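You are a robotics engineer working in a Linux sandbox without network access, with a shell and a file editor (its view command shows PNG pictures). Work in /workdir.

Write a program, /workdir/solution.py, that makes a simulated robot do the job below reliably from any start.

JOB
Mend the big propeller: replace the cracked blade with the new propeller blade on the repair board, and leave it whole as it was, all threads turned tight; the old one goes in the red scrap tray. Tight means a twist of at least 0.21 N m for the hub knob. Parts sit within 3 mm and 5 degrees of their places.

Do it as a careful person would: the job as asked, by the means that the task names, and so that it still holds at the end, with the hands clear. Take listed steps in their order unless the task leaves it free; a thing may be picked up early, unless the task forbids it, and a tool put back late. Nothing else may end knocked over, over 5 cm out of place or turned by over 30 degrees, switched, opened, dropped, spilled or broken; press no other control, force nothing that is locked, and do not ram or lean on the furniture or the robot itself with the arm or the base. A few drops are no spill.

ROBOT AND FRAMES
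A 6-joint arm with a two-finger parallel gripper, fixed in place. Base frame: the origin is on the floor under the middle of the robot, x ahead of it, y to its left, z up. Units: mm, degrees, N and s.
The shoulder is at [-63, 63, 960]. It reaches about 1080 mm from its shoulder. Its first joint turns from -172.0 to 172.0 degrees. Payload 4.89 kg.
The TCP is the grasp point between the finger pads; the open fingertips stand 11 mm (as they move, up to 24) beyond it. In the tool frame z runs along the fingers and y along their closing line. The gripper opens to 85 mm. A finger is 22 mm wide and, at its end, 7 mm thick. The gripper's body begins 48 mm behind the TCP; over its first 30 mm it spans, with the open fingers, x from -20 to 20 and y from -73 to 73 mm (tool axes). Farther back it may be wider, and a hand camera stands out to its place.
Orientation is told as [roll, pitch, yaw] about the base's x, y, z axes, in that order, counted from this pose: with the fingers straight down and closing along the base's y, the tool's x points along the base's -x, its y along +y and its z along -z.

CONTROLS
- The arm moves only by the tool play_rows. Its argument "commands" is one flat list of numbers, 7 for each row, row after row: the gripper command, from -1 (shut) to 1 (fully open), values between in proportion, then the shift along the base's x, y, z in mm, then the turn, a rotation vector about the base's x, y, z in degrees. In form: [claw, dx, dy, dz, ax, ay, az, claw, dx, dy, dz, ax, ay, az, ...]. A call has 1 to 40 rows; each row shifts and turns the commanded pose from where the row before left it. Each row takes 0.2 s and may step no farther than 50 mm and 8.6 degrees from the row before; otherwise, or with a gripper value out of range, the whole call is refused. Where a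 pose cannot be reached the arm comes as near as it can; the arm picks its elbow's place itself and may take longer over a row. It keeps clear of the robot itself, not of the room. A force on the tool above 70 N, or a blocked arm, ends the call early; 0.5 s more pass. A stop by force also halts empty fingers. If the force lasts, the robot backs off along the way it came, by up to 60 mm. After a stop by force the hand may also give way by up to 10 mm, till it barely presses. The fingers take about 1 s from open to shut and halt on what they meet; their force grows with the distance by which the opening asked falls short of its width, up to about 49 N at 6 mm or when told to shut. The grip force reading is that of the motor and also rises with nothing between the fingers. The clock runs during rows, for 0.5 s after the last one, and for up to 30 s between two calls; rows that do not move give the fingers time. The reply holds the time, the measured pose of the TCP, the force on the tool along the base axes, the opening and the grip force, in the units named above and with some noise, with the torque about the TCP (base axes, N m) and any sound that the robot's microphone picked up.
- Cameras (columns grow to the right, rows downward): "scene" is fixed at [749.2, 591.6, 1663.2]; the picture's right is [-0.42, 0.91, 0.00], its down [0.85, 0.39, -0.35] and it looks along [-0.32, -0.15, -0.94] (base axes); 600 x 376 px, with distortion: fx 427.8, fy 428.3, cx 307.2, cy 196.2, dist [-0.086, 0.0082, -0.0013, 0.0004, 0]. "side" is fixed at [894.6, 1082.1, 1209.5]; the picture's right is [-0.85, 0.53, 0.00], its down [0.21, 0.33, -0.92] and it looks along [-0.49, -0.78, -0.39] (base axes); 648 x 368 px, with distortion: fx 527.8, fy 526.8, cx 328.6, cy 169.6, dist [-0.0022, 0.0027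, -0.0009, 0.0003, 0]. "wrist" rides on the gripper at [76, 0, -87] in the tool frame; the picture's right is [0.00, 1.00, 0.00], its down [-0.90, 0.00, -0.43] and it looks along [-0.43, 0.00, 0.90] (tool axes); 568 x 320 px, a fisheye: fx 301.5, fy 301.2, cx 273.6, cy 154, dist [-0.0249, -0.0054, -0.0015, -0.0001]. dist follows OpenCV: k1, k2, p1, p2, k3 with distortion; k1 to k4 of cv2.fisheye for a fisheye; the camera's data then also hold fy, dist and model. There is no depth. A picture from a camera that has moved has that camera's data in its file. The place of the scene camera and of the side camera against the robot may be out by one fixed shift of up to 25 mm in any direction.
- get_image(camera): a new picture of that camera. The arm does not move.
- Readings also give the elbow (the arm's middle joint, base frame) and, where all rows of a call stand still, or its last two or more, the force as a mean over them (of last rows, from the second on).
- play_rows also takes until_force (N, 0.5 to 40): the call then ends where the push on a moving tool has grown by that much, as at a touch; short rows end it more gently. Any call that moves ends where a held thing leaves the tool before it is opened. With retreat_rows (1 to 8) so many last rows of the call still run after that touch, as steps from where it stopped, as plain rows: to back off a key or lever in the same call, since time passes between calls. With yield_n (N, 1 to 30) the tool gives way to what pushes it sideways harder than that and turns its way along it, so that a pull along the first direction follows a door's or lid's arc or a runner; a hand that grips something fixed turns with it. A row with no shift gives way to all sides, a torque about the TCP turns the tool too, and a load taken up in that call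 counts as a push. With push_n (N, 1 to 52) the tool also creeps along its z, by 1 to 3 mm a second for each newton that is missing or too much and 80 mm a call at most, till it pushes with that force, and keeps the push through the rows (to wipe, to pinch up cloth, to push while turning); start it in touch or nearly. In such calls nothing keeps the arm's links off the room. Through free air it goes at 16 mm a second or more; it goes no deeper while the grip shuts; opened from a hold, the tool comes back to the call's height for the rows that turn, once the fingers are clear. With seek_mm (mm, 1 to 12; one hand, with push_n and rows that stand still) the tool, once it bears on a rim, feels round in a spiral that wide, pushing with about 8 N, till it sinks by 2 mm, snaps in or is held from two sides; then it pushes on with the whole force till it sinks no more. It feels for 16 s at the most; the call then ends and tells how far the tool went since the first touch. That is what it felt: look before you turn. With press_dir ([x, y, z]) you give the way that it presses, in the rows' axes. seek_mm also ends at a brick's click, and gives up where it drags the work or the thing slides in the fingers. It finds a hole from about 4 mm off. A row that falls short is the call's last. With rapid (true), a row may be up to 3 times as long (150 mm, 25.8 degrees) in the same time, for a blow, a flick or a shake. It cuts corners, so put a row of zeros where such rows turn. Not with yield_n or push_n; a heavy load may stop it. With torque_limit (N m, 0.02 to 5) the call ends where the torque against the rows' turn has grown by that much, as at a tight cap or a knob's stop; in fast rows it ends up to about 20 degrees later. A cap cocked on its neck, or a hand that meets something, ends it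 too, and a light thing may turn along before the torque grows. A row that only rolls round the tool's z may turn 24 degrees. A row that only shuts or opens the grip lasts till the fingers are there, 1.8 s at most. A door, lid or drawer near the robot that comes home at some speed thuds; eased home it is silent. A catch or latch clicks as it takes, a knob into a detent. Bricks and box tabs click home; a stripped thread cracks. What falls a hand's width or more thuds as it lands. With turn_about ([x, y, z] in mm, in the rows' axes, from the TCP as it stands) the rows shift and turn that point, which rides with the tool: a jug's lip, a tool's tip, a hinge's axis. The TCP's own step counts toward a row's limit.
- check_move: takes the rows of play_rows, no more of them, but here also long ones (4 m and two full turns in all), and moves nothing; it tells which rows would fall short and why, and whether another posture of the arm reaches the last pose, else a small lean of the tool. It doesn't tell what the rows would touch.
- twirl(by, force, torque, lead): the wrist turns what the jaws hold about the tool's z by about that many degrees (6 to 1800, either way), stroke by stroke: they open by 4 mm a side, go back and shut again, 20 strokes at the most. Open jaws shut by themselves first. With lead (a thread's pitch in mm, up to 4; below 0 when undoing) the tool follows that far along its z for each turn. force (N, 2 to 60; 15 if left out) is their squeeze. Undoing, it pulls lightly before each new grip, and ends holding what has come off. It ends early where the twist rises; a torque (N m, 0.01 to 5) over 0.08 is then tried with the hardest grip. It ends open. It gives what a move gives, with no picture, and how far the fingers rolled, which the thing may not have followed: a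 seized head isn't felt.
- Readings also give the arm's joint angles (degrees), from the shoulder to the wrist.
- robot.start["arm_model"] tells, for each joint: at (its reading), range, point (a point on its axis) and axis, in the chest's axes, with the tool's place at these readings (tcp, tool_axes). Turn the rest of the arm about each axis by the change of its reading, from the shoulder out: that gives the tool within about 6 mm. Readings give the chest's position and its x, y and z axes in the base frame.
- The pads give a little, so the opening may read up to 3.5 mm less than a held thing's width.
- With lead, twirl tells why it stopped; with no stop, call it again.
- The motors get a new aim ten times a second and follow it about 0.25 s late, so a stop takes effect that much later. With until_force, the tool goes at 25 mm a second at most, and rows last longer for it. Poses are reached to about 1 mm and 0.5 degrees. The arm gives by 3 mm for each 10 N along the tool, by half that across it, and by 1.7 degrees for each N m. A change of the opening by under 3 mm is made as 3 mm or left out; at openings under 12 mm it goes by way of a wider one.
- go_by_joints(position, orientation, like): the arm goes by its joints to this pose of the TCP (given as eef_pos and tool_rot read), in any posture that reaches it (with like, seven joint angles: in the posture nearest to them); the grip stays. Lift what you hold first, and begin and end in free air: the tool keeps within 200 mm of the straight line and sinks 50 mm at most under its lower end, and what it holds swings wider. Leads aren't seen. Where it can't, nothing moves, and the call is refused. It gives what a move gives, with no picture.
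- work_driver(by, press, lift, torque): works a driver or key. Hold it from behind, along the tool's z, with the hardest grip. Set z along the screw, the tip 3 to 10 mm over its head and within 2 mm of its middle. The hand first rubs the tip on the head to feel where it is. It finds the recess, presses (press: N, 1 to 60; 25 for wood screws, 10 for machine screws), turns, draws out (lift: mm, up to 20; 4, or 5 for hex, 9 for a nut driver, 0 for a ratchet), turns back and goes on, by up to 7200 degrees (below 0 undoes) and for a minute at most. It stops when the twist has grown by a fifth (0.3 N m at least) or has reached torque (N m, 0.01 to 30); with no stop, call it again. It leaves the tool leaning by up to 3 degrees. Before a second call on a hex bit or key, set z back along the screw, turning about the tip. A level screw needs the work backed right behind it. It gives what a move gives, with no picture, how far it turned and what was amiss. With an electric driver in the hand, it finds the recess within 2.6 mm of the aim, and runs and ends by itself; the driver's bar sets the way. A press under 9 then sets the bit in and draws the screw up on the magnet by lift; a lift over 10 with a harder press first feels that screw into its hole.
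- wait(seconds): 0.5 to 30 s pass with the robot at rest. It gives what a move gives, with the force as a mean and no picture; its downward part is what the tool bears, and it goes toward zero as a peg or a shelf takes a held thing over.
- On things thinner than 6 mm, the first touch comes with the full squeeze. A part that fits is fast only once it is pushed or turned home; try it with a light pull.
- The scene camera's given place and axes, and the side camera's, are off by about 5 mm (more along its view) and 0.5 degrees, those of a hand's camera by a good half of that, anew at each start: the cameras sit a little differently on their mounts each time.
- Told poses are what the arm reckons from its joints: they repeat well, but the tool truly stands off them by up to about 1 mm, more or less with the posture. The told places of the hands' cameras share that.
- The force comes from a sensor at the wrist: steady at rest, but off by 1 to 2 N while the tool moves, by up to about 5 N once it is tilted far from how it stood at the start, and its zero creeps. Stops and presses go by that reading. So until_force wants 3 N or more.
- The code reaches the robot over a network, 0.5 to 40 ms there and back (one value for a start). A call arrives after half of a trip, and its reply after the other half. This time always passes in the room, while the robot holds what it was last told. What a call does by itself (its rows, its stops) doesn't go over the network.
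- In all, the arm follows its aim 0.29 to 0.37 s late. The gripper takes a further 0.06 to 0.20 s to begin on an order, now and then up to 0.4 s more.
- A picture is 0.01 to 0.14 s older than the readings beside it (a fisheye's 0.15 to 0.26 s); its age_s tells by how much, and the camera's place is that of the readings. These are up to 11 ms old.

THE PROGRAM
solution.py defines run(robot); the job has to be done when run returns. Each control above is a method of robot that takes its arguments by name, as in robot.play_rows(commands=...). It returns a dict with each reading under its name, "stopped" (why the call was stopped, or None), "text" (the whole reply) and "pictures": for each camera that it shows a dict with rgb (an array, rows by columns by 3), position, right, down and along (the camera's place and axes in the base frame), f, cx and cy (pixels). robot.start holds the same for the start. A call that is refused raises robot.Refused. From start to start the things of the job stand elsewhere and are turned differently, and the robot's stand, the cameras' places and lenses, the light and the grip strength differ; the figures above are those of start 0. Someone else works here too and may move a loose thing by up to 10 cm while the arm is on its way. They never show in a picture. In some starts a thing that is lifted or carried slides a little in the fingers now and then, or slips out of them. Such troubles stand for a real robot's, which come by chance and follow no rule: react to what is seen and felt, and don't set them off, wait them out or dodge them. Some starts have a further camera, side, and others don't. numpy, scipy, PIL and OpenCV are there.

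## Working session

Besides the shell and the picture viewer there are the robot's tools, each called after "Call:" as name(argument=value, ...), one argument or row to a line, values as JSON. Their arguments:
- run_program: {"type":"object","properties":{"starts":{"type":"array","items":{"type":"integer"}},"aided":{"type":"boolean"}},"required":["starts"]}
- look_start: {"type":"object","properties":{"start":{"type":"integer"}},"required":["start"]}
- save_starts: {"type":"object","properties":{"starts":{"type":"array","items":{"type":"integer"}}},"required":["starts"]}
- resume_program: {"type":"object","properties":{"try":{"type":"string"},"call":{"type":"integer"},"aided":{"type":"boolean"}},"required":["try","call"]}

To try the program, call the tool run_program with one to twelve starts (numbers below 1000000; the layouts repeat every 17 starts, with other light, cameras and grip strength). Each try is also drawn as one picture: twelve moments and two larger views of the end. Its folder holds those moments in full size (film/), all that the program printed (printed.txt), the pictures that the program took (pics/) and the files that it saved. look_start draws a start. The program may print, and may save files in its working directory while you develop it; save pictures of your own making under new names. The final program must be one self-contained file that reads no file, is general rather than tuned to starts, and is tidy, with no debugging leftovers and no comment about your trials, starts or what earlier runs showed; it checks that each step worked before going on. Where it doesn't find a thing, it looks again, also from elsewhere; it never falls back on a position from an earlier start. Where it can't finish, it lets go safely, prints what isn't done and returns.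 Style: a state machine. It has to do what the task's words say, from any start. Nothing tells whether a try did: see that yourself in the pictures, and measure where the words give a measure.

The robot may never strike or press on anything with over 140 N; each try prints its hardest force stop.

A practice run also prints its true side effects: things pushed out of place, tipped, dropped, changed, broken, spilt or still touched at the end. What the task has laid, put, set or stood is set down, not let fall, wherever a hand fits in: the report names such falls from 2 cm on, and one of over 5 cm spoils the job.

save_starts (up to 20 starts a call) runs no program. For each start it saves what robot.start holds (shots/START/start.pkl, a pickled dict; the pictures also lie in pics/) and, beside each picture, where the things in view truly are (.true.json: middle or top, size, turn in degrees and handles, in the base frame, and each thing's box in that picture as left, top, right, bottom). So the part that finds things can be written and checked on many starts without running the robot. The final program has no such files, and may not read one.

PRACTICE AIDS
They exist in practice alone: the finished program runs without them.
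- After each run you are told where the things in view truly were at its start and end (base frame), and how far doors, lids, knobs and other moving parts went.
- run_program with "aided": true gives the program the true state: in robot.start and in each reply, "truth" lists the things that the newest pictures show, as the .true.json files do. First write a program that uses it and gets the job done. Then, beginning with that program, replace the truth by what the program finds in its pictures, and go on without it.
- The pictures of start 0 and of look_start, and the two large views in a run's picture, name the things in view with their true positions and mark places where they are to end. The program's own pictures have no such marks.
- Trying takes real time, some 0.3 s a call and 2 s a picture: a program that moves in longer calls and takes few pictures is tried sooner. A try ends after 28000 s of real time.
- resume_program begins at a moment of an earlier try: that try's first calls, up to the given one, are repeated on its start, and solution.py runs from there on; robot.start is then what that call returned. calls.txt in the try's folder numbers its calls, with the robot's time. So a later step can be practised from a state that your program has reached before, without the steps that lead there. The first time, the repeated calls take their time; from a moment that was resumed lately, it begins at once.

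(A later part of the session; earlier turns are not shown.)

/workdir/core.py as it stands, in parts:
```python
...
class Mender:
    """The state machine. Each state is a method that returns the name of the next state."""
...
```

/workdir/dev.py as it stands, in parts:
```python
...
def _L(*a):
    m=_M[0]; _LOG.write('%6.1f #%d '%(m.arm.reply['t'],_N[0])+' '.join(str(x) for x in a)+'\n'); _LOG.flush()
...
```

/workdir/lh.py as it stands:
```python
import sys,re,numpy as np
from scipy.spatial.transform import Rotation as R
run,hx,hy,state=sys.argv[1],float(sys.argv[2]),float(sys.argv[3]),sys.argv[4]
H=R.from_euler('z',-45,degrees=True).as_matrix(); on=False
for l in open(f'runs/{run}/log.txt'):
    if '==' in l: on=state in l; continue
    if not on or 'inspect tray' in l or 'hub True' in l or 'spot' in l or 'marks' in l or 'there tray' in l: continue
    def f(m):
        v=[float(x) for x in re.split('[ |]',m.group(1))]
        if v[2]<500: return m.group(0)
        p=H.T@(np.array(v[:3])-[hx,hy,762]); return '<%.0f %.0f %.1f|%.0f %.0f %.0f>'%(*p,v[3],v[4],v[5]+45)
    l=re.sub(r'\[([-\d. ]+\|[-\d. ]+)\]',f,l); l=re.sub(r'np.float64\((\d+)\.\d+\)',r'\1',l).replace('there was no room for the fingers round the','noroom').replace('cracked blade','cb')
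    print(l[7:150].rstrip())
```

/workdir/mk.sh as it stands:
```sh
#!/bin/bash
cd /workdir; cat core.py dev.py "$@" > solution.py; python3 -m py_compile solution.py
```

```bash
cd /workdir && cp core.py solution.py; python3 lh.py 053_start1739 704 605 park_knob | grep -v "short row" | cut -c1-140 | head -40
```

```text
#104   inspect knob True 0.97 0.95 <-1 -71 8.8|0 -0 1> err [-0.3  0.5  1.5] yaw 10 tilt 0
#105   plan knob ([-0.0 -0.0 -18.0|0.0 0.0 30.0], (27, 27), 37)
#110   there knob True [0.96] <-0 -71 8.8|0 -0 1> err [-0.1  0.2  1.5] yaw 10 tilt 0
#116   grip knob [0.88] [1.6 -0.0 -19.5|0.0 0.0 -0.0] err [ 0.2 -1.  -0.7] yaw 10 tilt 0
#117   free [40.0 -140.0 -51.0|0.0 0.0 0.0] hand [38.4 -140.0 -31.5|0.0 0.0 0.0]
#119   free [-20.0 -140.0 -51.0|0.0 0.0 0.0] hand [-21.6 -140.0 -31.5|0.0 0.0 0.0]
#120 DROP forced
#120 PRINT park_knob: dropped
#130   inspect knob True 0.99 0.99 <38 -140 8.1|0 -0 -1> err [0.4 0.3 0.8] yaw 35 tilt 0
```

```bash
cd /workdir && tail -n 5 runs/053_start1739/log.txt | cut -c1-160; cat drop.py | cut -c1-200 | tail -n 12; echo ---; cat mkres.py | cut -c1-220; echo ---; cat res.py | cut -c1-220 | head -30; echo ---; cat stop.py; sed -n 96,106p runs/050_start1739/calls.txt
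```

```text
 850.5 #574   grip knob [0.98] [-0.3 -0.3 -17.6|-0.0 0.0 -0.0] err [0.5 0.4 1.6] yaw 134 tilt 0
 853.7 #576     touch at [703.9 604.4 857.2|-0.0 0.1 -45.1] goal z 851.4 [0.2, 0.4, 0.0]
 853.7 #577 twirl 180 fingers rolled: 180.0 strokes: 2 [703.3, 605.3, 856.8] 40.9
 870.0 #577 SHORT END
 872.4 #579 cpu 45
                s.reply=s.robot.play_rows(commands=[claw,0,0,0,0,0,0]*5)
                s.load=None; s.claw=claw; s.take(s.reply)
                _L('DROP',m.held,'at',np.round(m.hub.into((s.pose@m.grip).p)))
                raise Setback('dropped')
    return _play(s,rows,**o)
Arm.play=_dplay
def _short(s):
    _L('SHORT END'); s.arm.open(42); s.rise(); return 'done'
Mender.screw_knob_down=_short
_tw=Arm.twirl
Arm.twirl=lambda s,**o:_tw(s,**dict(o,by=min(o['by'],180)))
DROP_MAX=2; DROP_RATE=1.3; DROP_PARTS=('knob','yoke','cracked blade','new blade')
---
"""mkres.py run:call:state ... -> res.py, a harness that restores the program's knowledge for resume_program"""
import sys,glob,pickle,numpy as np
T={}
for a in sys.argv[1:]:
    run,call,state=a.split(':'); run=glob.glob('runs/'+run)[0]; call=int(call)
    fs=sorted(glob.glob(run+'/i*.pkl'),key=lambda f:int(f.split('/i')[-1][:-4])); ds=[(int(f.split('/i')[-1][:-4]),f) for f in fs]
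    d=pickle.load(open([f for n,f in ds if n>call][0],'rb')); pl={}; rests=None
    for n,f in ds:
        if n>call+3: break
        p=pickle.load(open(f,'rb'))['places']; pl.update(p)
        if rests is None and 'new blade' in p: rests=p['new blade']
    pl.update(d['places']); L=lambda x:[np.round(y,5).tolist() for y in x]
    t=[float(l.split()[1]) for l in open(run+'/calls.txt') if int(l.split()[0])==call][0]
    T[t]=dict(state=state,hub=L(d['hub']),mount=np.round(d['mount'],3).tolist(),places={k:L(v) for k,v in pl.items()},rests=L(rests))
open('res.py','w').write('''

_T=%r
def _resume(m):
    t=_T[min(_T,key=lambda t:abs(t-m.robot.start['t']))]
    m.set_hub(Pose(*t['hub'])); m.mount=np.array(t['mount']); m.places={k:Pose(*v) for k,v in t['places'].items()}
    m.mounted={k for k,p in m.places.items() if k in SEATS and np.linalg.norm(p.p-m.seat(k).p)<.7}
    m.fixed=[(Pose(*t['rests']),*b) for b in BLADE_RESTS]
    m.arm.claw=2*m.arm.gap/85-1; m.survey_view=m.overview(0)
    return t['state']
Mender.survey=_resume
'''%T)
---


_T={685.5: {'state': 'scrap_blade', 'hub': [[668.32621, 498.18791, 820.8], [[0.70634, 0.70787, 0.0], [-0.70787, 0.70634, -0.0], [-0.0, 0.0, 1.0]]], 'mount': [-0.335, 0.179, 2.012, -0.263, -0.067, 0.081], 'places': {'yoke
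def _resume(m):
    t=_T[min(_T,key=lambda t:abs(t-m.robot.start['t']))]
    m.set_hub(Pose(*t['hub'])); m.mount=np.array(t['mount']); m.places={k:Pose(*v) for k,v in t['places'].items()}
    m.mounted={k for k,p in m.places.items() if k in SEATS and np.linalg.norm(p.p-m.seat(k).p)<.7}
    m.fixed=[(Pose(*t['rests']),*b) for b in BLADE_RESTS]
    m.arm.claw=2*m.arm.gap/85-1; m.survey_view=m.overview(0)
    return t['state']
Mender.survey=_resume
---

TRIES=6
def _stop(s): _L('REACHED'); return 'done'
_fb=Mender.fit_blade
Mender.fit_blade=lambda s:_fb(s) if _T[min(_T,key=lambda t:abs(t-s.robot.start['t']))]['state']=='fit_blade' else _stop(s)
Mender.fit_yoke=_stop
96 276.7 s check_move
97 279.9 s play_rows
98 280.9 s play_rows
99 280.9 s get_image
100 280.9 s check_move
101 284.1 s play_rows
102 285.1 s play_rows
103 285.1 s get_image
104 285.6 s check_move
105 287.0 s play_rows
106 289.2 s play_rows
```

```bash
cd /workdir && python3 mkres.py 050_start1739:103:park_knob && cat > d3.py <<'E'

_sd=Mender.set_down; _F={}
def _sd2(s,goal):
    if s.held not in _F:
        _F[s.held]=1; _L('FORCED early touch'); return False
    return _sd(s,goal)
Mender.set_down=_sd2
def _stop(s): _L('REACHED'); return 'done'
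Mender.park_yoke=_stop
TRIES=8
E
./mk.sh res.py d3.py
```

```text
(no output)
```

Call:
resume_program(
  try="050_start1739",
  call=103,
  aided=true,
)

```text
start 1739: the program ran to its end; ended at 390 s after 78 calls; force stops 0; side effects: none; picture: runs/054_start1739/film.png
truly, at the start (base frame, mm): propeller blade middle [635.0, 674.0, 812.0], turned 135.0 degrees; propeller blade middle [497.0, 642.0, 778.0], turned -45.0 degrees; hub yoke middle [704.0, 605.0, 820.0], turned -45.0 degrees; hub knob middle [704.0, 605.0, 832.0], turned -45.0 degrees; cracked blade middle [773.0, 536.0, 812.0], turned -45.0 degrees; scrap top [746.0, 392.0, 766.0], turned -45.0 degrees
truly, at the end (base frame, mm): propeller blade middle [635.0, 674.0, 812.0], turned 135.0 degrees; propeller blade middle [496.0, 641.0, 778.0], turned -46.0 degrees; hub yoke middle [704.0, 605.0, 820.0], turned -45.0 degrees; hub knob middle [627.0, 526.0, 769.0], turned -144.0 degrees; cracked blade middle [772.0, 535.0, 812.0], turned -45.0 degrees; scrap top [746.0, 392.0, 766.0], turned -45.0 degrees; repair board middle [661.0, 562.0, 767.0], turned -45.0 degrees; propeller stand middle [704.0, 605.0, 797.0], turned -45.0 degrees; red scrap tray middle [746.0, 392.0, 775.0], turned -45.0 degrees; lock nut middle [787.0, 778.0, 877.0], turned -45.0 degrees; aisle side small motor middle [787.0, 778.0, 857.0], turned to 0.0 degrees (shut 0.0, open 360.0); aisle side propeller middle [771.0, 785.0, 870.0], turned -45.0 degrees; lock nut middle [984.0, 726.0, 877.0], turned -45.0 degrees; outer propeller middle [983.0, 710.0, 870.0], turned -45.0 degrees; outer small motor middle [984.0, 726.0, 857.0], turned to -0.0 degrees (shut 0.0, open 360.0); phone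 middle [747.0, 922.0, 828.0], turned -48.0 degrees
truly, parts that move: aisle side small motor turns from 0 (shut) to 360 (open) degrees: 0 at the start, 0 to 0 on the way, 0 at the end; outer small motor turns from 0 (shut) to 360 (open) degrees: -0 at the start, -0 to -0 on the way, -0 at the end; phone stand turns from 0 (shut) to 44 (open) degrees: 44 at the start, 44 to 44 on the way, 44 at the end; battery strap turns from 0 (shut) to 150 (open) degrees: -0 at the start, -0 to -0 on the way, -0 at the end; aisle side heavy motor turns from 0 (shut) to 360 (open) degrees: 0 at the start, 0 to 0 on the way, 0 at the end
```

```bash
cd /workdir && cp core.py solution.py; python3 lh.py 054_start1739 704 605 park_knob | grep -v "short row" | cut -c1-140 | head -60; tail -n 3 runs/054_start1739/log.txt | cut -c1-150
```

```text
#13   inspect knob True 0.79 0.79 <-0 -65 8.1|-180 -0 -1> err [0.4 0.1 1.4] yaw -101 tilt 180
#14   plan knob ([-0.0 0.0 -22.3|165.1 24.0 -33.2], (27, 27), 43)
#19   there knob True [0.71] <0 -65 8.1|180 0 -1> err [1.4 0.3 1.4] yaw -101 tilt 180
#23   grip knob [] [-0.2 0.0 -22.0|165.1 24.0 -33.2] err [-15.    4.6  31.9] yaw -101 tilt 180
#24   free [-10.0 -100.0 -44.0|109.4 58.5 -73.3] hand [7.4 -100.0 -30.6|0.0 52.0 0.0]
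#25 FORCED early touch
#35 PRINT park_knob: there is no free place on the board
#36   free [-10.0 -100.0 -44.0|109.4 58.5 -73.3] hand [7.4 -100.0 -30.6|0.0 52.0 0.0]
#38   grip knob [] [-0.2 0.0 -22.0|165.1 24.0 -33.2] err [-30.7 -18.6  29.8] yaw -101 tilt 180
#39     touch at <8 -100 27.8|0 52 1> goal z 775.1 [0.6, 1.3, -0.8]
#39   let go knob <-10 -100 14.4|110 59 -73> hand <8 -100 27.8|0 52 1>
#55   inspect knob True 0.86 0.86 <-8 -99 12.8|-0 -89 -0> err [-0.3  1.5 -0.3] yaw -135 tilt 90
#56   plan knob ([0.0 0.0 -18.0|-0.0 -90.0 0.0], (27, 27), 43)
#61   there knob True [0.62] <-8 -99 13.7|-0 -89 -0> err [-0.3  1.4  0.7] yaw -135 tilt 90
#65   grip knob [] [-0.4 -0.0 -17.3|-0.0 -90.0 0.0] err [ 0.2  1.7 18.4] yaw -135 tilt 90
#66   free [-10.0 -110.0 -44.3|0.0 -38.0 0.0] hand [3.9 -110.0 -34.0|0.0 52.0 0.0]
#67   grip knob [] [-0.4 -0.0 -17.3|-0.0 -90.0 0.0] err [-9.6 -5.2 24.9] yaw -135 tilt 90
#68     touch at <4 -110 25.2|0 52 -0> goal z 771.7 [0.9, 1.2, -0.3]
#68   let go knob <-9 -110 14.9|0 -38 -0> hand <4 -110 25.2|0 52 -0>
#78   inspect knob True 0.97 0.95 <1 -110 7.7|0 -0 1> err [0.3 0.2 0.4] yaw -144 tilt 0
#78 REACHED
#78 cpu 18
 390.4 #78   inspect knob True 0.97 0.95 [627.3 526.2 769.7|0.0 -0.0 -44.0] err [0.3 0.2 0.4] yaw -144 tilt 0
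 390.4 #78 REACHED
 390.4 #78 cpu 18
```

```bash
cd /workdir && cmp solution.py core_v12.py && cmp solution.py runs/051_start1750/solution.py && echo same
```

```text
same
```

Call:
run_program(
  starts=[1761,1762,1763,1764,1765,1766,1767,1768,1769,1770,1771,1772],
)

```text
start 1761: the program ran to its end; ended at 800 s after 355 calls; force stops 0; side effects: none; picture: runs/055_start1761/film.png
truly, at the start (base frame, mm): propeller blade middle [705.0, 603.0, 812.0], turned 135.0 degrees; propeller blade middle [567.0, 571.0, 778.0], turned -45.0 degrees; hub yoke middle [774.0, 534.0, 820.0], turned -45.0 degrees; hub knob middle [774.0, 534.0, 832.0], turned -45.0 degrees; cracked blade middle [843.0, 465.0, 812.0], turned -45.0 degrees; scrap top [817.0, 322.0, 766.0], turned -45.0 degrees; red scrap tray middle [817.0, 322.0, 775.0], turned -45.0 degrees; repair board middle [732.0, 491.0, 767.0], turned -45.0 degrees
truly, at the end (base frame, mm): propeller blade middle [706.0, 603.0, 812.0], turned 135.0 degrees; propeller blade middle [843.0, 464.0, 812.0], turned -46.0 degrees; hub yoke middle [774.0, 533.0, 820.0], turned -45.0 degrees; hub knob middle [774.0, 534.0, 832.0], turned -158.0 degrees; cracked blade middle [819.0, 319.0, 772.0], turned -45.0 degrees; scrap top [817.0, 322.0, 766.0], turned -45.0 degrees; propeller stand middle [774.0, 534.0, 797.0], turned -45.0 degrees; repair board middle [732.0, 491.0, 767.0], turned -45.0 degrees; red scrap tray middle [817.0, 322.0, 775.0], turned -45.0 degrees; lock nut middle [857.0, 708.0, 877.0], turned -45.0 degrees; aisle side propeller middle [842.0, 715.0, 870.0], turned -45.0 degrees; aisle side small motor middle [857.0, 708.0, 857.0], turned to 0.0 degrees (shut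 0.0, open 360.0); lock nut middle [1054.0, 655.0, 877.0], turned -45.0 degrees; outer propeller middle [1054.0, 639.0, 870.0], turned -45.0 degrees; outer small motor middle [1054.0, 655.0, 857.0], turned to -0.0 degrees (shut 0.0, open 360.0); phone middle [818.0, 851.0, 828.0], turned -48.0 degrees
truly, parts that move: aisle side small motor turns from 0 (shut) to 360 (open) degrees: 0 at the start, 0 to 0 on the way, 0 at the end; outer small motor turns from 0 (shut) to 360 (open) degrees: -0 at the start, -0 to -0 on the way, -0 at the end; battery strap turns from 0 (shut) to 150 (open) degrees: -0 at the start, -0 to -0 on the way, -0 at the end; phone stand turns from 0 (shut) to 44 (open) degrees: 44 at the start, 44 to 44 on the way, 44 at the end; phone power button slides from 0 (shut) to 1 (open) mm: -0 at the start, -0 to -0 on the way, -0 at the end; aisle side heavy motor turns from 0 (shut) to 360 (open) degrees: 0 at the start, 0 to 0 on the way, 0 at the end; receiver record button slides from 0 (shut) to 1 (open) mm: -0 at the start, -0 to -0 on the way, -0 at the end; inner whip aerial turns from 0 (shut) to 75 (open) degrees: -0 at the start, -0 to -0 on the way, -0 at the end
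The propeller is mended.

start 1762: the program ran to its end; ended at 760 s after 348 calls; force stops 0; side effects: none; picture: runs/055_start1762/film.png
truly, at the start (base frame, mm): propeller blade middle [635.0, 532.0, 812.0], turned 135.0 degrees; propeller blade middle [497.0, 500.0, 778.0], turned -45.0 degrees; hub yoke middle [704.0, 463.0, 820.0], turned -45.0 degrees; hub knob middle [704.0, 463.0, 832.0], turned -45.0 degrees; cracked blade middle [773.0, 394.0, 812.0], turned -45.0 degrees; scrap top [746.0, 251.0, 766.0], turned -45.0 degrees; red scrap tray middle [746.0, 251.0, 775.0], turned -45.0 degrees; repair board middle [661.0, 421.0, 767.0], turned -45.0 degrees; propeller stand middle [704.0, 463.0, 797.0], turned -45.0 degrees
truly, at the end (base frame, mm): propeller blade middle [634.0, 532.0, 812.0], turned 135.0 degrees; propeller blade middle [771.0, 393.0, 812.0], turned -46.0 degrees; hub yoke middle [703.0, 463.0, 820.0], turned -45.0 degrees; hub knob middle [703.0, 463.0, 832.0], turned -154.0 degrees; cracked blade middle [748.0, 250.0, 772.0], turned -45.0 degrees; scrap top [746.0, 251.0, 766.0], turned -45.0 degrees; propeller stand middle [703.0, 463.0, 797.0], turned -45.0 degrees; repair board middle [661.0, 421.0, 767.0], turned -45.0 degrees; red scrap tray middle [746.0, 251.0, 775.0], turned -45.0 degrees; lock nut middle [787.0, 637.0, 877.0], turned -45.0 degrees; aisle side propeller middle [771.0, 644.0, 870.0], turned -45.0 degrees; aisle side small motor middle [787.0, 637.0, 857.0], turned to 0.0 degrees (shut 0.0, open 360.0); lock nut middle [984.0, 584.0, 877.0], turned -45.0 degrees; outer propeller middle [983.0, 569.0, 870.0], turned -45.0 degrees; outer small motor middle [984.0, 584.0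, 857.0], turned to -0.0 degrees (shut 0.0, open 360.0); phone middle [747.0, 781.0, 828.0], turned -48.0 degrees
truly, parts that move: aisle side small motor turns from 0 (shut) to 360 (open) degrees: 0 at the start, 0 to 0 on the way, 0 at the end; outer small motor turns from 0 (shut) to 360 (open) degrees: -0 at the start, -0 to -0 on the way, -0 at the end; battery strap turns from 0 (shut) to 150 (open) degrees: -0 at the start, -0 to -0 on the way, -0 at the end; phone stand turns from 0 (shut) to 44 (open) degrees: 44 at the start, 44 to 44 on the way, 44 at the end; receiver power button slides from 0 (shut) to 1 (open) mm: -0 at the start, -0 to -0 on the way, -0 at the end; receiver search button slides from 0 (shut) to 1 (open) mm: -0 at the start, -0 to -0 on the way, -0 at the end; phone power button slides from 0 (shut) to 1 (open) mm: -0 at the start, -0 to -0 on the way, -0 at the end; aisle side heavy motor turns from 0 (shut) to 360 (open) degrees: 0 at the start, 0 to 0 on the way, 0 at the end
The propeller is mended.

start 1763: the program ran to its end; ended at 825 s after 372 calls; force stops 0; side effects: none; picture: runs/055_start1763/film.png
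truly, at the start (base frame, mm): propeller blade middle [634.0, 674.0, 812.0], turned 135.0 degrees; propeller blade middle [496.0, 642.0, 778.0], turned -45.0 degrees; hub yoke middle [703.0, 605.0, 820.0], turned -45.0 degrees; hub knob middle [703.0, 605.0, 832.0], turned -45.0 degrees; cracked blade middle [772.0, 536.0, 812.0], turned -45.0 degrees; scrap top [746.0, 393.0, 766.0], turned -45.0 degrees
truly, at the end (base frame, mm): propeller blade middle [634.0, 674.0, 812.0], turned 135.0 degrees; propeller blade middle [771.0, 535.0, 812.0], turned -45.0 degrees; hub yoke middle [703.0, 605.0, 820.0], turned -45.0 degrees; hub knob middle [703.0, 605.0, 832.0], turned -155.0 degrees; cracked blade middle [747.0, 391.0, 772.0], turned -45.0 degrees; scrap top [746.0, 393.0, 766.0], turned -45.0 degrees; propeller stand middle [703.0, 605.0, 797.0], turned -45.0 degrees; repair board middle [661.0, 562.0, 767.0], turned -45.0 degrees; red scrap tray middle [746.0, 393.0, 775.0], turned -45.0 degrees; lock nut middle [786.0, 779.0, 877.0], turned -45.0 degrees; aisle side propeller middle [771.0, 786.0, 870.0], turned -45.0 degrees; aisle side small motor middle [786.0, 779.0, 857.0], turned to 0.0 degrees (shut 0.0, open 360.0); lock nut middle [983.0, 726.0, 877.0], turned -45.0 degrees; outer propeller middle [983.0, 710.0, 870.0], turned -45.0 degrees; outer small motor middle [983.0, 726.0, 857.0], turned to -0.0 degrees (shut 0.0, open 360.0); phone middle [746.0, 922.0, 828.0], turned -48.0 degrees
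truly, parts that move: aisle side small motor turns from 0 (shut) to 360 (open) degrees: 0 at the start, 0 to 0 on the way, 0 at the end; outer small motor turns from 0 (shut) to 360 (open) degrees: -0 at the start, -0 to -0 on the way, -0 at the end; battery strap turns from 0 (shut) to 150 (open) degrees: -0 at the start, -0 to -0 on the way, -0 at the end; receiver power button slides from 0 (shut) to 1 (open) mm: -0 at the start, -0 to -0 on the way, -0 at the end; receiver search button slides from 0 (shut) to 1 (open) mm: -0 at the start, -0 to -0 on the way, -0 at the end; receiver band button slides from 0 (shut) to 1 (open) mm: -0 at the start, -0 to -0 on the way, -0 at the end; inner whip aerial turns from 0 (shut) to 75 (open) degrees: -0 at the start, -0 to -0 on the way, -0 at the end; phone power button slides from 0 (shut) to 1 (open) mm: -0 at the start, -0 to -0 on the way, -0 at the end
fit_blade: the part slipped out of the fingers
The propeller is mended.

start 1764: the program ran to its end; ended at 804 s after 376 calls; force stops 0; side effects: none; picture: runs/055_start1764/film.png
truly, at the start (base frame, mm): propeller blade middle [599.0, 567.0, 812.0], turned 135.0 degrees; propeller blade middle [461.0, 536.0, 778.0], turned -45.0 degrees; hub yoke middle [668.0, 499.0, 820.0], turned -45.0 degrees; hub knob middle [668.0, 499.0, 832.0], turned -45.0 degrees; cracked blade middle [737.0, 430.0, 812.0], turned -45.0 degrees; scrap top [711.0, 286.0, 766.0], turned -45.0 degrees; red scrap tray middle [711.0, 286.0, 775.0], turned -45.0 degrees
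truly, at the end (base frame, mm): propeller blade middle [600.0, 568.0, 812.0], turned 134.0 degrees; propeller blade middle [736.0, 429.0, 812.0], turned -46.0 degrees; hub yoke middle [668.0, 498.0, 820.0], turned -45.0 degrees; hub knob middle [668.0, 498.0, 832.0], turned -157.0 degrees; cracked blade middle [711.0, 285.0, 772.0], turned -45.0 degrees; scrap top [711.0, 286.0, 766.0], turned -45.0 degrees; propeller stand middle [668.0, 498.0, 797.0], turned -45.0 degrees; repair board middle [626.0, 456.0, 767.0], turned -45.0 degrees; red scrap tray middle [711.0, 286.0, 775.0], turned -45.0 degrees; lock nut middle [751.0, 672.0, 877.0], turned -45.0 degrees; aisle side propeller middle [736.0, 679.0, 870.0], turned -45.0 degrees; aisle side small motor middle [751.0, 672.0, 857.0], turned to 0.0 degrees (shut 0.0, open 360.0); lock nut middle [948.0, 620.0, 877.0], turned -45.0 degrees; outer propeller middle [948.0, 604.0, 870.0], turned -45.0 degrees; outer small motor middle [948.0, 620.0, 857.0], turned to -0.0 degrees (shut 0.0, open 360.0); phone middle [711.0, 816.0, 828.0], turned -48.0 degrees
truly, parts that move: aisle side small motor turns from 0 (shut) to 360 (open) degrees: 0 at the start, 0 to 0 on the way, 0 at the end; outer small motor turns from 0 (shut) to 360 (open) degrees: -0 at the start, -0 to -0 on the way, -0 at the end; battery strap turns from 0 (shut) to 150 (open) degrees: -0 at the start, -0 to -0 on the way, -0 at the end; phone stand turns from 0 (shut) to 44 (open) degrees: 44 at the start, 44 to 44 on the way, 44 at the end; receiver power button slides from 0 (shut) to 1 (open) mm: -0 at the start, -0 to -0 on the way, -0 at the end; receiver search button slides from 0 (shut) to 1 (open) mm: -0 at the start, -0 to -0 on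 the way, -0 at the end; phone power button slides from 0 (shut) to 1 (open) mm: -0 at the start, -0 to -0 on the way, -0 at the end; aisle side heavy motor turns from 0 (shut) to 360 (open) degrees: 0 at the start, 0 to 0 on the way, 0 at the end
fit_blade: the part slipped out of the fingers
The propeller is mended.

start 1765: the program ran to its end; ended at 765 s after 348 calls; force stops 0; side effects: none; picture: runs/055_start1765/film.png
truly, at the start (base frame, mm): propeller blade middle [635.0, 674.0, 812.0], turned 135.0 degrees; propeller blade middle [497.0, 642.0, 778.0], turned -45.0 degrees; hub yoke middle [704.0, 605.0, 820.0], turned -45.0 degrees; hub knob middle [704.0, 605.0, 832.0], turned -45.0 degrees; cracked blade middle [773.0, 536.0, 812.0], turned -45.0 degrees; scrap top [746.0, 392.0, 766.0], turned -45.0 degrees
truly, at the end (base frame, mm): propeller blade middle [635.0, 674.0, 812.0], turned 134.0 degrees; propeller blade middle [771.0, 535.0, 812.0], turned -46.0 degrees; hub yoke middle [703.0, 605.0, 820.0], turned -45.0 degrees; hub knob middle [703.0, 605.0, 832.0], turned -157.0 degrees; cracked blade middle [748.0, 390.0, 772.0], turned -45.0 degrees; scrap top [746.0, 393.0, 766.0], turned -45.0 degrees; propeller stand middle [703.0, 605.0, 797.0], turned -45.0 degrees; repair board middle [661.0, 562.0, 767.0], turned -45.0 degrees; red scrap tray middle [746.0, 393.0, 775.0], turned -45.0 degrees; lock nut middle [787.0, 778.0, 877.0], turned -45.0 degrees; aisle side propeller middle [771.0, 785.0, 870.0], turned -45.0 degrees; aisle side small motor middle [787.0, 778.0, 857.0], turned to 0.0 degrees (shut 0.0, open 360.0); lock nut middle [984.0, 726.0, 877.0], turned -45.0 degrees; outer propeller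 middle [983.0, 710.0, 870.0], turned -45.0 degrees; outer small motor middle [984.0, 726.0, 857.0], turned to -0.0 degrees (shut 0.0, open 360.0); phone middle [747.0, 922.0, 828.0], turned -48.0 degrees
truly, parts that move: aisle side small motor turns from 0 (shut) to 360 (open) degrees: 0 at the start, 0 to 0 on the way, 0 at the end; outer small motor turns from 0 (shut) to 360 (open) degrees: -0 at the start, -0 to -0 on the way, -0 at the end; battery strap turns from 0 (shut) to 150 (open) degrees: -0 at the start, -0 to -0 on the way, -0 at the end; phone stand turns from 0 (shut) to 44 (open) degrees: 44 at the start, 44 to 44 on the way, 44 at the end; receiver power button slides from 0 (shut) to 1 (open) mm: -0 at the start, -0 to -0 on the way, -0 at the end; receiver search button slides from 0 (shut) to 1 (open) mm: -0 at the start, -0 to -0 on the way, -0 at the end; phone power button slides from 0 (shut) to 1 (open) mm: -0 at the start, -0 to -0 on the way, -0 at the end; aisle side heavy motor turns from 0 (shut) to 360 (open) degrees: 0 at the start, 0 to 0 on the way, 0 at the end
The propeller is mended.

start 1766: the program ran to its end; ended at 995 s after 467 calls; force stops 0; side effects: none; picture: runs/055_start1766/film.png
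truly, at the start (base frame, mm): propeller blade middle [599.0, 568.0, 812.0], turned 135.0 degrees; propeller blade middle [461.0, 536.0, 778.0], turned -45.0 degrees; hub yoke middle [668.0, 499.0, 820.0], turned -45.0 degrees; hub knob middle [668.0, 499.0, 832.0], turned -45.0 degrees; cracked blade middle [737.0, 430.0, 812.0], turned -45.0 degrees; scrap top [711.0, 287.0, 766.0], turned -45.0 degrees; propeller nut middle [255.0, 888.0, 907.0], turned -45.0 degrees; aisle side heavy motor middle [255.0, 888.0, 860.0], turned to 0.0 degrees (shut 0.0, open 360.0)
truly, at the end (base frame, mm): propeller blade middle [599.0, 568.0, 812.0], turned 135.0 degrees; propeller blade middle [736.0, 429.0, 812.0], turned -46.0 degrees; hub yoke middle [668.0, 498.0, 820.0], turned -45.0 degrees; hub knob middle [668.0, 499.0, 832.0], turned -155.0 degrees; cracked blade middle [711.0, 286.0, 772.0], turned -45.0 degrees; scrap top [711.0, 287.0, 766.0], turned -45.0 degrees; propeller stand middle [668.0, 499.0, 797.0], turned -45.0 degrees; repair board middle [626.0, 456.0, 767.0], turned -45.0 degrees; red scrap tray middle [711.0, 287.0, 775.0], turned -45.0 degrees; lock nut middle [751.0, 673.0, 877.0], turned -45.0 degrees; aisle side propeller middle [735.0, 680.0, 870.0], turned -45.0 degrees; aisle side small motor middle [751.0, 673.0, 857.0], turned to 0.0 degrees (shut 0.0, open 360.0); phone power button middle [740.0, 793.0, 853.0], slid to -0.0 (shut 0.0, open 1.0); lock nut middle [948.0, 620.0, 877.0], turned -45.0 degrees; outer propeller middle [948.0, 604.0, 870.0], turned -45.0 degrees; outer small motor middle [948.0, 620.0, 857.0], turned to -0.0 degrees (shut 0.0, open 360.0)
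truly, parts that move: aisle side heavy motor turns from 0 (shut) to 360 (open) degrees: 0 at the start, 0 to 0 on the way, 0 at the end; aisle side small motor turns from 0 (shut) to 360 (open) degrees: 0 at the start, 0 to 0 on the way, 0 at the end; outer small motor turns from 0 (shut) to 360 (open) degrees: -0 at the start, -0 to -0 on the way, -0 at the end; phone power button slides from 0 (shut) to 1 (open) mm: -0 at the start, -0 to -0 on the way, -0 at the end; receiver record button slides from 0 (shut) to 1 (open) mm: -0 at the start, -0 to -0 on the way, -0 at the end; inner whip aerial turns from 0 (shut) to 75 (open) degrees: -0 at the start, -0 to -0 on the way, -0 at the end; receiver band button slides from 0 (shut) to 1 (open) mm: -0 at the start, -0 to -0 on the way, -0 at the end; receiver search button slides from 0 (shut) to 1 (open) mm: -0 at the start, -0 to -0 on the way, -0 at the end
fit_blade: the part slipped out of the fingers
The propeller is mended.

start 1767: the program ran to its end; ended at 793 s after 347 calls; force stops 0; side effects: none; picture: runs/055_start1767/film.png
truly, at the start (base frame, mm): propeller blade middle [599.0, 567.0, 812.0], turned 135.0 degrees; propeller blade middle [461.0, 536.0, 778.0], turned -45.0 degrees; hub yoke middle [668.0, 499.0, 820.0], turned -45.0 degrees; hub knob middle [668.0, 499.0, 832.0], turned -45.0 degrees; cracked blade middle [737.0, 430.0, 812.0], turned -45.0 degrees; scrap top [711.0, 286.0, 766.0], turned -45.0 degrees; propeller nut middle [256.0, 888.0, 907.0], turned -45.0 degrees; aisle side heavy motor middle [256.0, 888.0, 860.0], turned to 0.0 degrees (shut 0.0, open 360.0)
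truly, at the end (base frame, mm): propeller blade middle [599.0, 567.0, 812.0], turned 135.0 degrees; propeller blade middle [736.0, 429.0, 812.0], turned -46.0 degrees; hub yoke middle [668.0, 498.0, 820.0], turned -45.0 degrees; hub knob middle [668.0, 498.0, 832.0], turned -153.0 degrees; cracked blade middle [712.0, 284.0, 772.0], turned -45.0 degrees; scrap top [711.0, 286.0, 766.0], turned -45.0 degrees; propeller stand middle [668.0, 498.0, 797.0], turned -45.0 degrees; repair board middle [626.0, 456.0, 767.0], turned -45.0 degrees; red scrap tray middle [711.0, 286.0, 775.0], turned -45.0 degrees; lock nut middle [751.0, 672.0, 877.0], turned -45.0 degrees; aisle side propeller middle [736.0, 679.0, 870.0], turned -45.0 degrees; aisle side small motor middle [751.0, 672.0, 857.0], turned to 0.0 degrees (shut 0.0, open 360.0); lock nut middle [948.0, 620.0, 877.0], turned -45.0 degrees; outer propeller middle [948.0, 604.0, 870.0], turned -45.0 degrees; outer small motor middle [948.0, 620.0, 857.0], turned to -0.0 degrees (shut 0.0, open 360.0); phone middle [711.0, 816.0, 828.0], turned -48.0 degrees
truly, parts that move: aisle side heavy motor turns from 0 (shut) to 360 (open) degrees: 0 at the start, 0 to 0 on the way, 0 at the end; aisle side small motor turns from 0 (shut) to 360 (open) degrees: 0 at the start, 0 to 0 on the way, 0 at the end; outer small motor turns from 0 (shut) to 360 (open) degrees: -0 at the start, -0 to -0 on the way, -0 at the end; battery strap turns from 0 (shut) to 150 (open) degrees: -0 at the start, -0 to -0 on the way, -0 at the end; phone stand turns from 0 (shut) to 44 (open) degrees: 44 at the start, 44 to 44 on the way, 44 at the end; phone power button slides from 0 (shut) to 1 (open) mm: -0 at the start, -0 to -0 on the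 way, -0 at the end; receiver record button slides from 0 (shut) to 1 (open) mm: -0 at the start, -0 to -0 on the way, -0 at the end; inner whip aerial turns from 0 (shut) to 75 (open) degrees: -0 at the start, -0 to -0 on the way, -0 at the end
The propeller is mended.

start 1768: the program ran to its end; ended at 779 s after 360 calls; force stops 0; side effects: none; picture: runs/055_start1768/film.png
truly, at the start (base frame, mm): propeller blade middle [564.0, 674.0, 812.0], turned 135.0 degrees; propeller blade middle [426.0, 642.0, 778.0], turned -45.0 degrees; hub yoke middle [633.0, 605.0, 820.0], turned -45.0 degrees; hub knob middle [633.0, 605.0, 832.0], turned -45.0 degrees; cracked blade middle [702.0, 536.0, 812.0], turned -45.0 degrees; scrap top [675.0, 392.0, 766.0], turned -45.0 degrees
truly, at the end (base frame, mm): propeller blade middle [564.0, 674.0, 812.0], turned 135.0 degrees; propeller blade middle [701.0, 535.0, 812.0], turned -46.0 degrees; hub yoke middle [633.0, 605.0, 820.0], turned -45.0 degrees; hub knob middle [633.0, 605.0, 832.0], turned -156.0 degrees; cracked blade middle [677.0, 391.0, 772.0], turned -45.0 degrees; scrap top [675.0, 392.0, 766.0], turned -45.0 degrees; propeller stand middle [633.0, 605.0, 797.0], turned -45.0 degrees; repair board middle [590.0, 562.0, 767.0], turned -45.0 degrees; red scrap tray middle [675.0, 392.0, 775.0], turned -45.0 degrees; lock nut middle [716.0, 778.0, 877.0], turned -45.0 degrees; aisle side propeller middle [700.0, 785.0, 870.0], turned -45.0 degrees; aisle side small motor middle [716.0, 778.0, 857.0], turned to 0.0 degrees (shut 0.0, open 360.0); lock nut middle [913.0, 726.0, 877.0], turned -45.0 degrees; outer propeller middle [913.0, 710.0, 870.0], turned -45.0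 degrees; outer small motor middle [913.0, 726.0, 857.0], turned to -0.0 degrees (shut 0.0, open 360.0); phone middle [676.0, 922.0, 828.0], turned -48.0 degrees
truly, parts that move: aisle side small motor turns from 0 (shut) to 360 (open) degrees: 0 at the start, 0 to 0 on the way, 0 at the end; outer small motor turns from 0 (shut) to 360 (open) degrees: -0 at the start, -0 to -0 on the way, -0 at the end; battery strap turns from 0 (shut) to 150 (open) degrees: -0 at the start, -0 to -0 on the way, -0 at the end; phone stand turns from 0 (shut) to 44 (open) degrees: 44 at the start, 44 to 44 on the way, 44 at the end; receiver power button slides from 0 (shut) to 1 (open) mm: -0 at the start, -0 to -0 on the way, -0 at the end; receiver search button slides from 0 (shut) to 1 (open) mm: -0 at the start, -0 to -0 on the way, -0 at the end; phone power button slides from 0 (shut) to 1 (open) mm: -0 at the start, -0 to -0 on the way, -0 at the end; aisle side heavy motor turns from 0 (shut) to 360 (open) degrees: 0 at the start, 0 to 0 on the way, 0 at the end
The propeller is mended.

start 1769: the program ran to its end; ended at 857 s after 393 calls; force stops 0; side effects: none; picture: runs/055_start1769/film.png
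truly, at the start (base frame, mm): propeller blade middle [670.0, 568.0, 812.0], turned 135.0 degrees; propeller blade middle [532.0, 536.0, 778.0], turned -45.0 degrees; hub yoke middle [739.0, 499.0, 820.0], turned -45.0 degrees; hub knob middle [739.0, 499.0, 832.0], turned -45.0 degrees; cracked blade middle [808.0, 430.0, 812.0], turned -45.0 degrees; scrap top [781.0, 287.0, 766.0], turned -45.0 degrees; propeller nut middle [326.0, 888.0, 907.0], turned -45.0 degrees
truly, at the end (base frame, mm): propeller blade middle [670.0, 568.0, 812.0], turned 135.0 degrees; propeller blade middle [806.0, 429.0, 812.0], turned -46.0 degrees; hub yoke middle [738.0, 499.0, 820.0], turned -45.0 degrees; hub knob middle [738.0, 499.0, 832.0], turned -158.0 degrees; cracked blade middle [783.0, 285.0, 772.0], turned -45.0 degrees; scrap top [781.0, 287.0, 766.0], turned -45.0 degrees; propeller stand middle [738.0, 499.0, 797.0], turned -45.0 degrees; repair board middle [696.0, 456.0, 767.0], turned -45.0 degrees; red scrap tray middle [781.0, 287.0, 775.0], turned -45.0 degrees; lock nut middle [822.0, 673.0, 877.0], turned -45.0 degrees; aisle side propeller middle [806.0, 680.0, 870.0], turned -45.0 degrees; aisle side small motor middle [822.0, 673.0, 857.0], turned to 0.0 degrees (shut 0.0, open 360.0); lock nut middle [1019.0, 620.0, 877.0], turned -45.0 degrees; outer propeller middle [1019.0, 604.0, 870.0], turned -45.0 degrees; outer small motor middle [1019.0, 620.0, 857.0], turned to -0.0 degrees (shut 0.0, open 360.0); phone middle [782.0, 816.0, 828.0], turned -48.0 degrees
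truly, parts that move: aisle side small motor turns from 0 (shut) to 360 (open) degrees: 0 at the start, 0 to 0 on the way, 0 at the end; outer small motor turns from 0 (shut) to 360 (open) degrees: -0 at the start, -0 to -0 on the way, -0 at the end; battery strap turns from 0 (shut) to 150 (open) degrees: -0 at the start, -0 to -0 on the way, -0 at the end; phone stand turns from 0 (shut) to 44 (open) degrees: 44 at the start, 44 to 44 on the way, 44 at the end; receiver channel button slides from 0 (shut) to 1 (open) mm: -0 at the start, -0 to -0 on the way, -0 at the end; phone power button slides from 0 (shut) to 1 (open) mm: -0 at the start, -0 to -0 on the way, -0 at the end; aisle side heavy motor turns from 0 (shut) to 360 (open) degrees: 0 at the start, 0 to 0 on the way, 0 at the end; receiver record button slides from 0 (shut) to 1 (open) mm: -0 at the start, -0 to -0 on the way, -0 at the end
fit_yoke: the yoke is no longer where it was
fit_knob: the part slipped out of the fingers
The propeller is mended.

start 1770: the program ran to its end; ended at 769 s after 347 calls; force stops 0; side effects: none; picture: runs/055_start1770/film.png
truly, at the start (base frame, mm): propeller blade middle [634.0, 603.0, 812.0], turned 135.0 degrees; propeller blade middle [496.0, 571.0, 778.0], turned -45.0 degrees; hub yoke middle [703.0, 534.0, 820.0], turned -45.0 degrees; hub knob middle [703.0, 534.0, 832.0], turned -45.0 degrees; cracked blade middle [772.0, 465.0, 812.0], turned -45.0 degrees; scrap top [746.0, 322.0, 766.0], turned -45.0 degrees; red scrap tray middle [746.0, 322.0, 775.0], turned -45.0 degrees
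truly, at the end (base frame, mm): propeller blade middle [635.0, 604.0, 812.0], turned 135.0 degrees; propeller blade middle [772.0, 464.0, 812.0], turned -46.0 degrees; hub yoke middle [704.0, 534.0, 820.0], turned -45.0 degrees; hub knob middle [703.0, 534.0, 832.0], turned -155.0 degrees; cracked blade middle [748.0, 320.0, 772.0], turned -45.0 degrees; scrap top [746.0, 322.0, 766.0], turned -45.0 degrees; propeller stand middle [703.0, 534.0, 797.0], turned -45.0 degrees; repair board middle [661.0, 492.0, 767.0], turned -45.0 degrees; red scrap tray middle [746.0, 322.0, 775.0], turned -45.0 degrees; lock nut middle [786.0, 708.0, 877.0], turned -45.0 degrees; aisle side propeller middle [771.0, 715.0, 870.0], turned -45.0 degrees; aisle side small motor middle [786.0, 708.0, 857.0], turned to 0.0 degrees (shut 0.0, open 360.0); lock nut middle [983.0, 655.0, 877.0], turned -45.0 degrees; outer propeller middle [983.0, 640.0, 870.0], turned -45.0 degrees; outer small motor middle [983.0, 655.0, 857.0], turned to -0.0 degrees (shut 0.0, open 360.0); phone middle [747.0, 852.0, 828.0], turned -48.0 degrees
truly, parts that move: aisle side small motor turns from 0 (shut) to 360 (open) degrees: 0 at the start, 0 to 0 on the way, 0 at the end; outer small motor turns from 0 (shut) to 360 (open) degrees: -0 at the start, -0 to -0 on the way, -0 at the end; battery strap turns from 0 (shut) to 150 (open) degrees: -0 at the start, -0 to -0 on the way, -0 at the end; phone stand turns from 0 (shut) to 44 (open) degrees: 44 at the start, 44 to 44 on the way, 44 at the end; phone power button slides from 0 (shut) to 1 (open) mm: -0 at the start, -0 to -0 on the way, -0 at the end; aisle side heavy motor turns from 0 (shut) to 360 (open) degrees: 0 at the start, 0 to 0 on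 the way, 0 at the end; receiver record button slides from 0 (shut) to 1 (open) mm: -0 at the start, -0 to -0 on the way, -0 at the end; inner whip aerial turns from 0 (shut) to 75 (open) degrees: -0 at the start, -0 to -0 on the way, -0 at the end
The propeller is mended.

start 1771: the program ran to its end; ended at 825 s after 392 calls; force stops 0; side effects: none; picture: runs/055_start1771/film.png
truly, at the start (base frame, mm): propeller blade middle [705.0, 603.0, 812.0], turned 135.0 degrees; propeller blade middle [567.0, 571.0, 778.0], turned -45.0 degrees; hub yoke middle [774.0, 534.0, 820.0], turned -45.0 degrees; hub knob middle [774.0, 534.0, 832.0], turned -45.0 degrees; cracked blade middle [843.0, 465.0, 812.0], turned -45.0 degrees; scrap top [817.0, 322.0, 766.0], turned -45.0 degrees; repair board middle [732.0, 491.0, 767.0], turned -45.0 degrees; propeller stand middle [774.0, 534.0, 797.0], turned -45.0 degrees; red scrap tray middle [817.0, 322.0, 775.0], turned -45.0 degrees
truly, at the end (base frame, mm): propeller blade middle [705.0, 603.0, 812.0], turned 135.0 degrees; propeller blade middle [842.0, 464.0, 812.0], turned -46.0 degrees; hub yoke middle [774.0, 533.0, 820.0], turned -45.0 degrees; hub knob middle [774.0, 534.0, 832.0], turned -154.0 degrees; cracked blade middle [817.0, 321.0, 772.0], turned -45.0 degrees; scrap top [817.0, 322.0, 766.0], turned -45.0 degrees; propeller stand middle [774.0, 534.0, 797.0], turned -45.0 degrees; repair board middle [732.0, 491.0, 767.0], turned -45.0 degrees; red scrap tray middle [817.0, 322.0, 775.0], turned -45.0 degrees; lock nut middle [857.0, 708.0, 877.0], turned -45.0 degrees; aisle side propeller middle [842.0, 715.0, 870.0], turned -45.0 degrees; aisle side small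 motor middle [857.0, 708.0, 857.0], turned to 0.0 degrees (shut 0.0, open 360.0); lock nut middle [1054.0, 655.0, 877.0], turned -45.0 degrees; outer propeller middle [1054.0, 639.0, 870.0], turned -45.0 degrees; outer small motor middle [1054.0, 655.0, 857.0], turned to -0.0 degrees (shut 0.0, open 360.0); phone middle [818.0, 851.0, 828.0], turned -48.0 degrees
truly, parts that move: aisle side small motor turns from 0 (shut) to 360 (open) degrees: 0 at the start, 0 to 0 on the way, 0 at the end; outer small motor turns from 0 (shut) to 360 (open) degrees: -0 at the start, -0 to -0 on the way, -0 at the end; battery strap turns from 0 (shut) to 150 (open) degrees: -0 at the start, -0 to -0 on the way, -0 at the end; phone stand turns from 0 (shut) to 44 (open) degrees: 44 at the start, 44 to 44 on the way, 44 at the end; phone power button slides from 0 (shut) to 1 (open) mm: -0 at the start, -0 to -0 on the way, -0 at the end; receiver power button slides from 0 (shut) to 1 (open) mm: -0 at the start, -0 to -0 on the way, -0 at the end; receiver search button slides from 0 (shut) to 1 (open) mm: -0 at the start, -0 to -0 on the way, -0 at the end; receiver band button slides from 0 (shut) to 1 (open) mm: -0 at the start, -0 to -0 on the way, -0 at the end
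The propeller is mended.

start 1772: the program ran to its end; ended at 776 s after 348 calls; force stops 0; side effects: none; picture: runs/055_start1772/film.png
truly, at the start (base frame, mm): propeller blade middle [634.0, 532.0, 812.0], turned 135.0 degrees; propeller blade middle [496.0, 500.0, 778.0], turned -45.0 degrees; hub yoke middle [703.0, 463.0, 820.0], turned -45.0 degrees; hub knob middle [703.0, 463.0, 832.0], turned -45.0 degrees; cracked blade middle [772.0, 395.0, 812.0], turned -45.0 degrees; scrap top [746.0, 251.0, 766.0], turned -45.0 degrees; repair board middle [661.0, 421.0, 767.0], turned -45.0 degrees; propeller stand middle [703.0, 463.0, 797.0], turned -45.0 degrees; red scrap tray middle [746.0, 251.0, 775.0], turned -45.0 degrees
truly, at the end (base frame, mm): propeller blade middle [635.0, 533.0, 812.0], turned 134.0 degrees; propeller blade middle [771.0, 394.0, 812.0], turned -46.0 degrees; hub yoke middle [703.0, 463.0, 820.0], turned -45.0 degrees; hub knob middle [703.0, 463.0, 832.0], turned -154.0 degrees; cracked blade middle [748.0, 250.0, 772.0], turned -45.0 degrees; scrap top [746.0, 251.0, 766.0], turned -45.0 degrees; propeller stand middle [703.0, 463.0, 797.0], turned -45.0 degrees; repair board middle [661.0, 421.0, 767.0], turned -45.0 degrees; red scrap tray middle [746.0, 251.0, 775.0], turned -45.0 degrees; lock nut middle [786.0, 637.0, 877.0], turned -45.0 degrees; aisle side propeller middle [771.0, 644.0, 870.0], turned -45.0 degrees; aisle side small motor middle [786.0, 637.0, 857.0], turned to 0.0 degrees (shut 0.0, open 360.0); lock nut middle [983.0, 585.0, 877.0], turned -45.0 degrees; outer propeller middle [983.0, 569.0, 870.0], turned -45.0 degrees; outer small motor middle [983.0, 585.0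, 857.0], turned to -0.0 degrees (shut 0.0, open 360.0); phone middle [747.0, 781.0, 828.0], turned -48.0 degrees
truly, parts that move: aisle side small motor turns from 0 (shut) to 360 (open) degrees: 0 at the start, 0 to 0 on the way, 0 at the end; outer small motor turns from 0 (shut) to 360 (open) degrees: -0 at the start, -0 to -0 on the way, -0 at the end; battery strap turns from 0 (shut) to 150 (open) degrees: -0 at the start, -0 to -0 on the way, -0 at the end; phone stand turns from 0 (shut) to 44 (open) degrees: 44 at the start, 44 to 44 on the way, 44 at the end; receiver power button slides from 0 (shut) to 1 (open) mm: -0 at the start, -0 to -0 on the way, -0 at the end; receiver search button slides from 0 (shut) to 1 (open) mm: -0 at the start, -0 to -0 on the way, -0 at the end; receiver band button slides from 0 (shut) to 1 (open) mm: -0 at the start, -0 to -0 on the way, -0 at the end; phone power button slides from 0 (shut) to 1 (open) mm: -0 at the start, -0 to -0 on the way, -0 at the end
The propeller is mended.
```

```bash
cd /workdir && cmp solution.py runs/055_start1772/solution.py && echo "solution.py is the file last run"; echo "tries with slips:"; grep -l "slipped" runs/051_*/printed.txt runs/055_*/printed.txt | wc -l; echo "slips:"; cat runs/051_*/printed.txt runs/055_*/printed.txt | grep -c slipped; cat runs/051_*/printed.txt runs/055_*/printed.txt | sort | uniq -c
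```

```text
solution.py is the file last run
tries with slips:
9
slips:
11
     24 The propeller is mended.
      6 fit_blade: the part slipped out of the fingers
      2 fit_knob: the part slipped out of the fingers
      1 fit_yoke: the part slipped out of the fingers
      1 fit_yoke: the yoke is no longer where it was
      1 scrap_blade: the part slipped out of the fingers
      1 unscrew_knob: the part slipped out of the fingers
```

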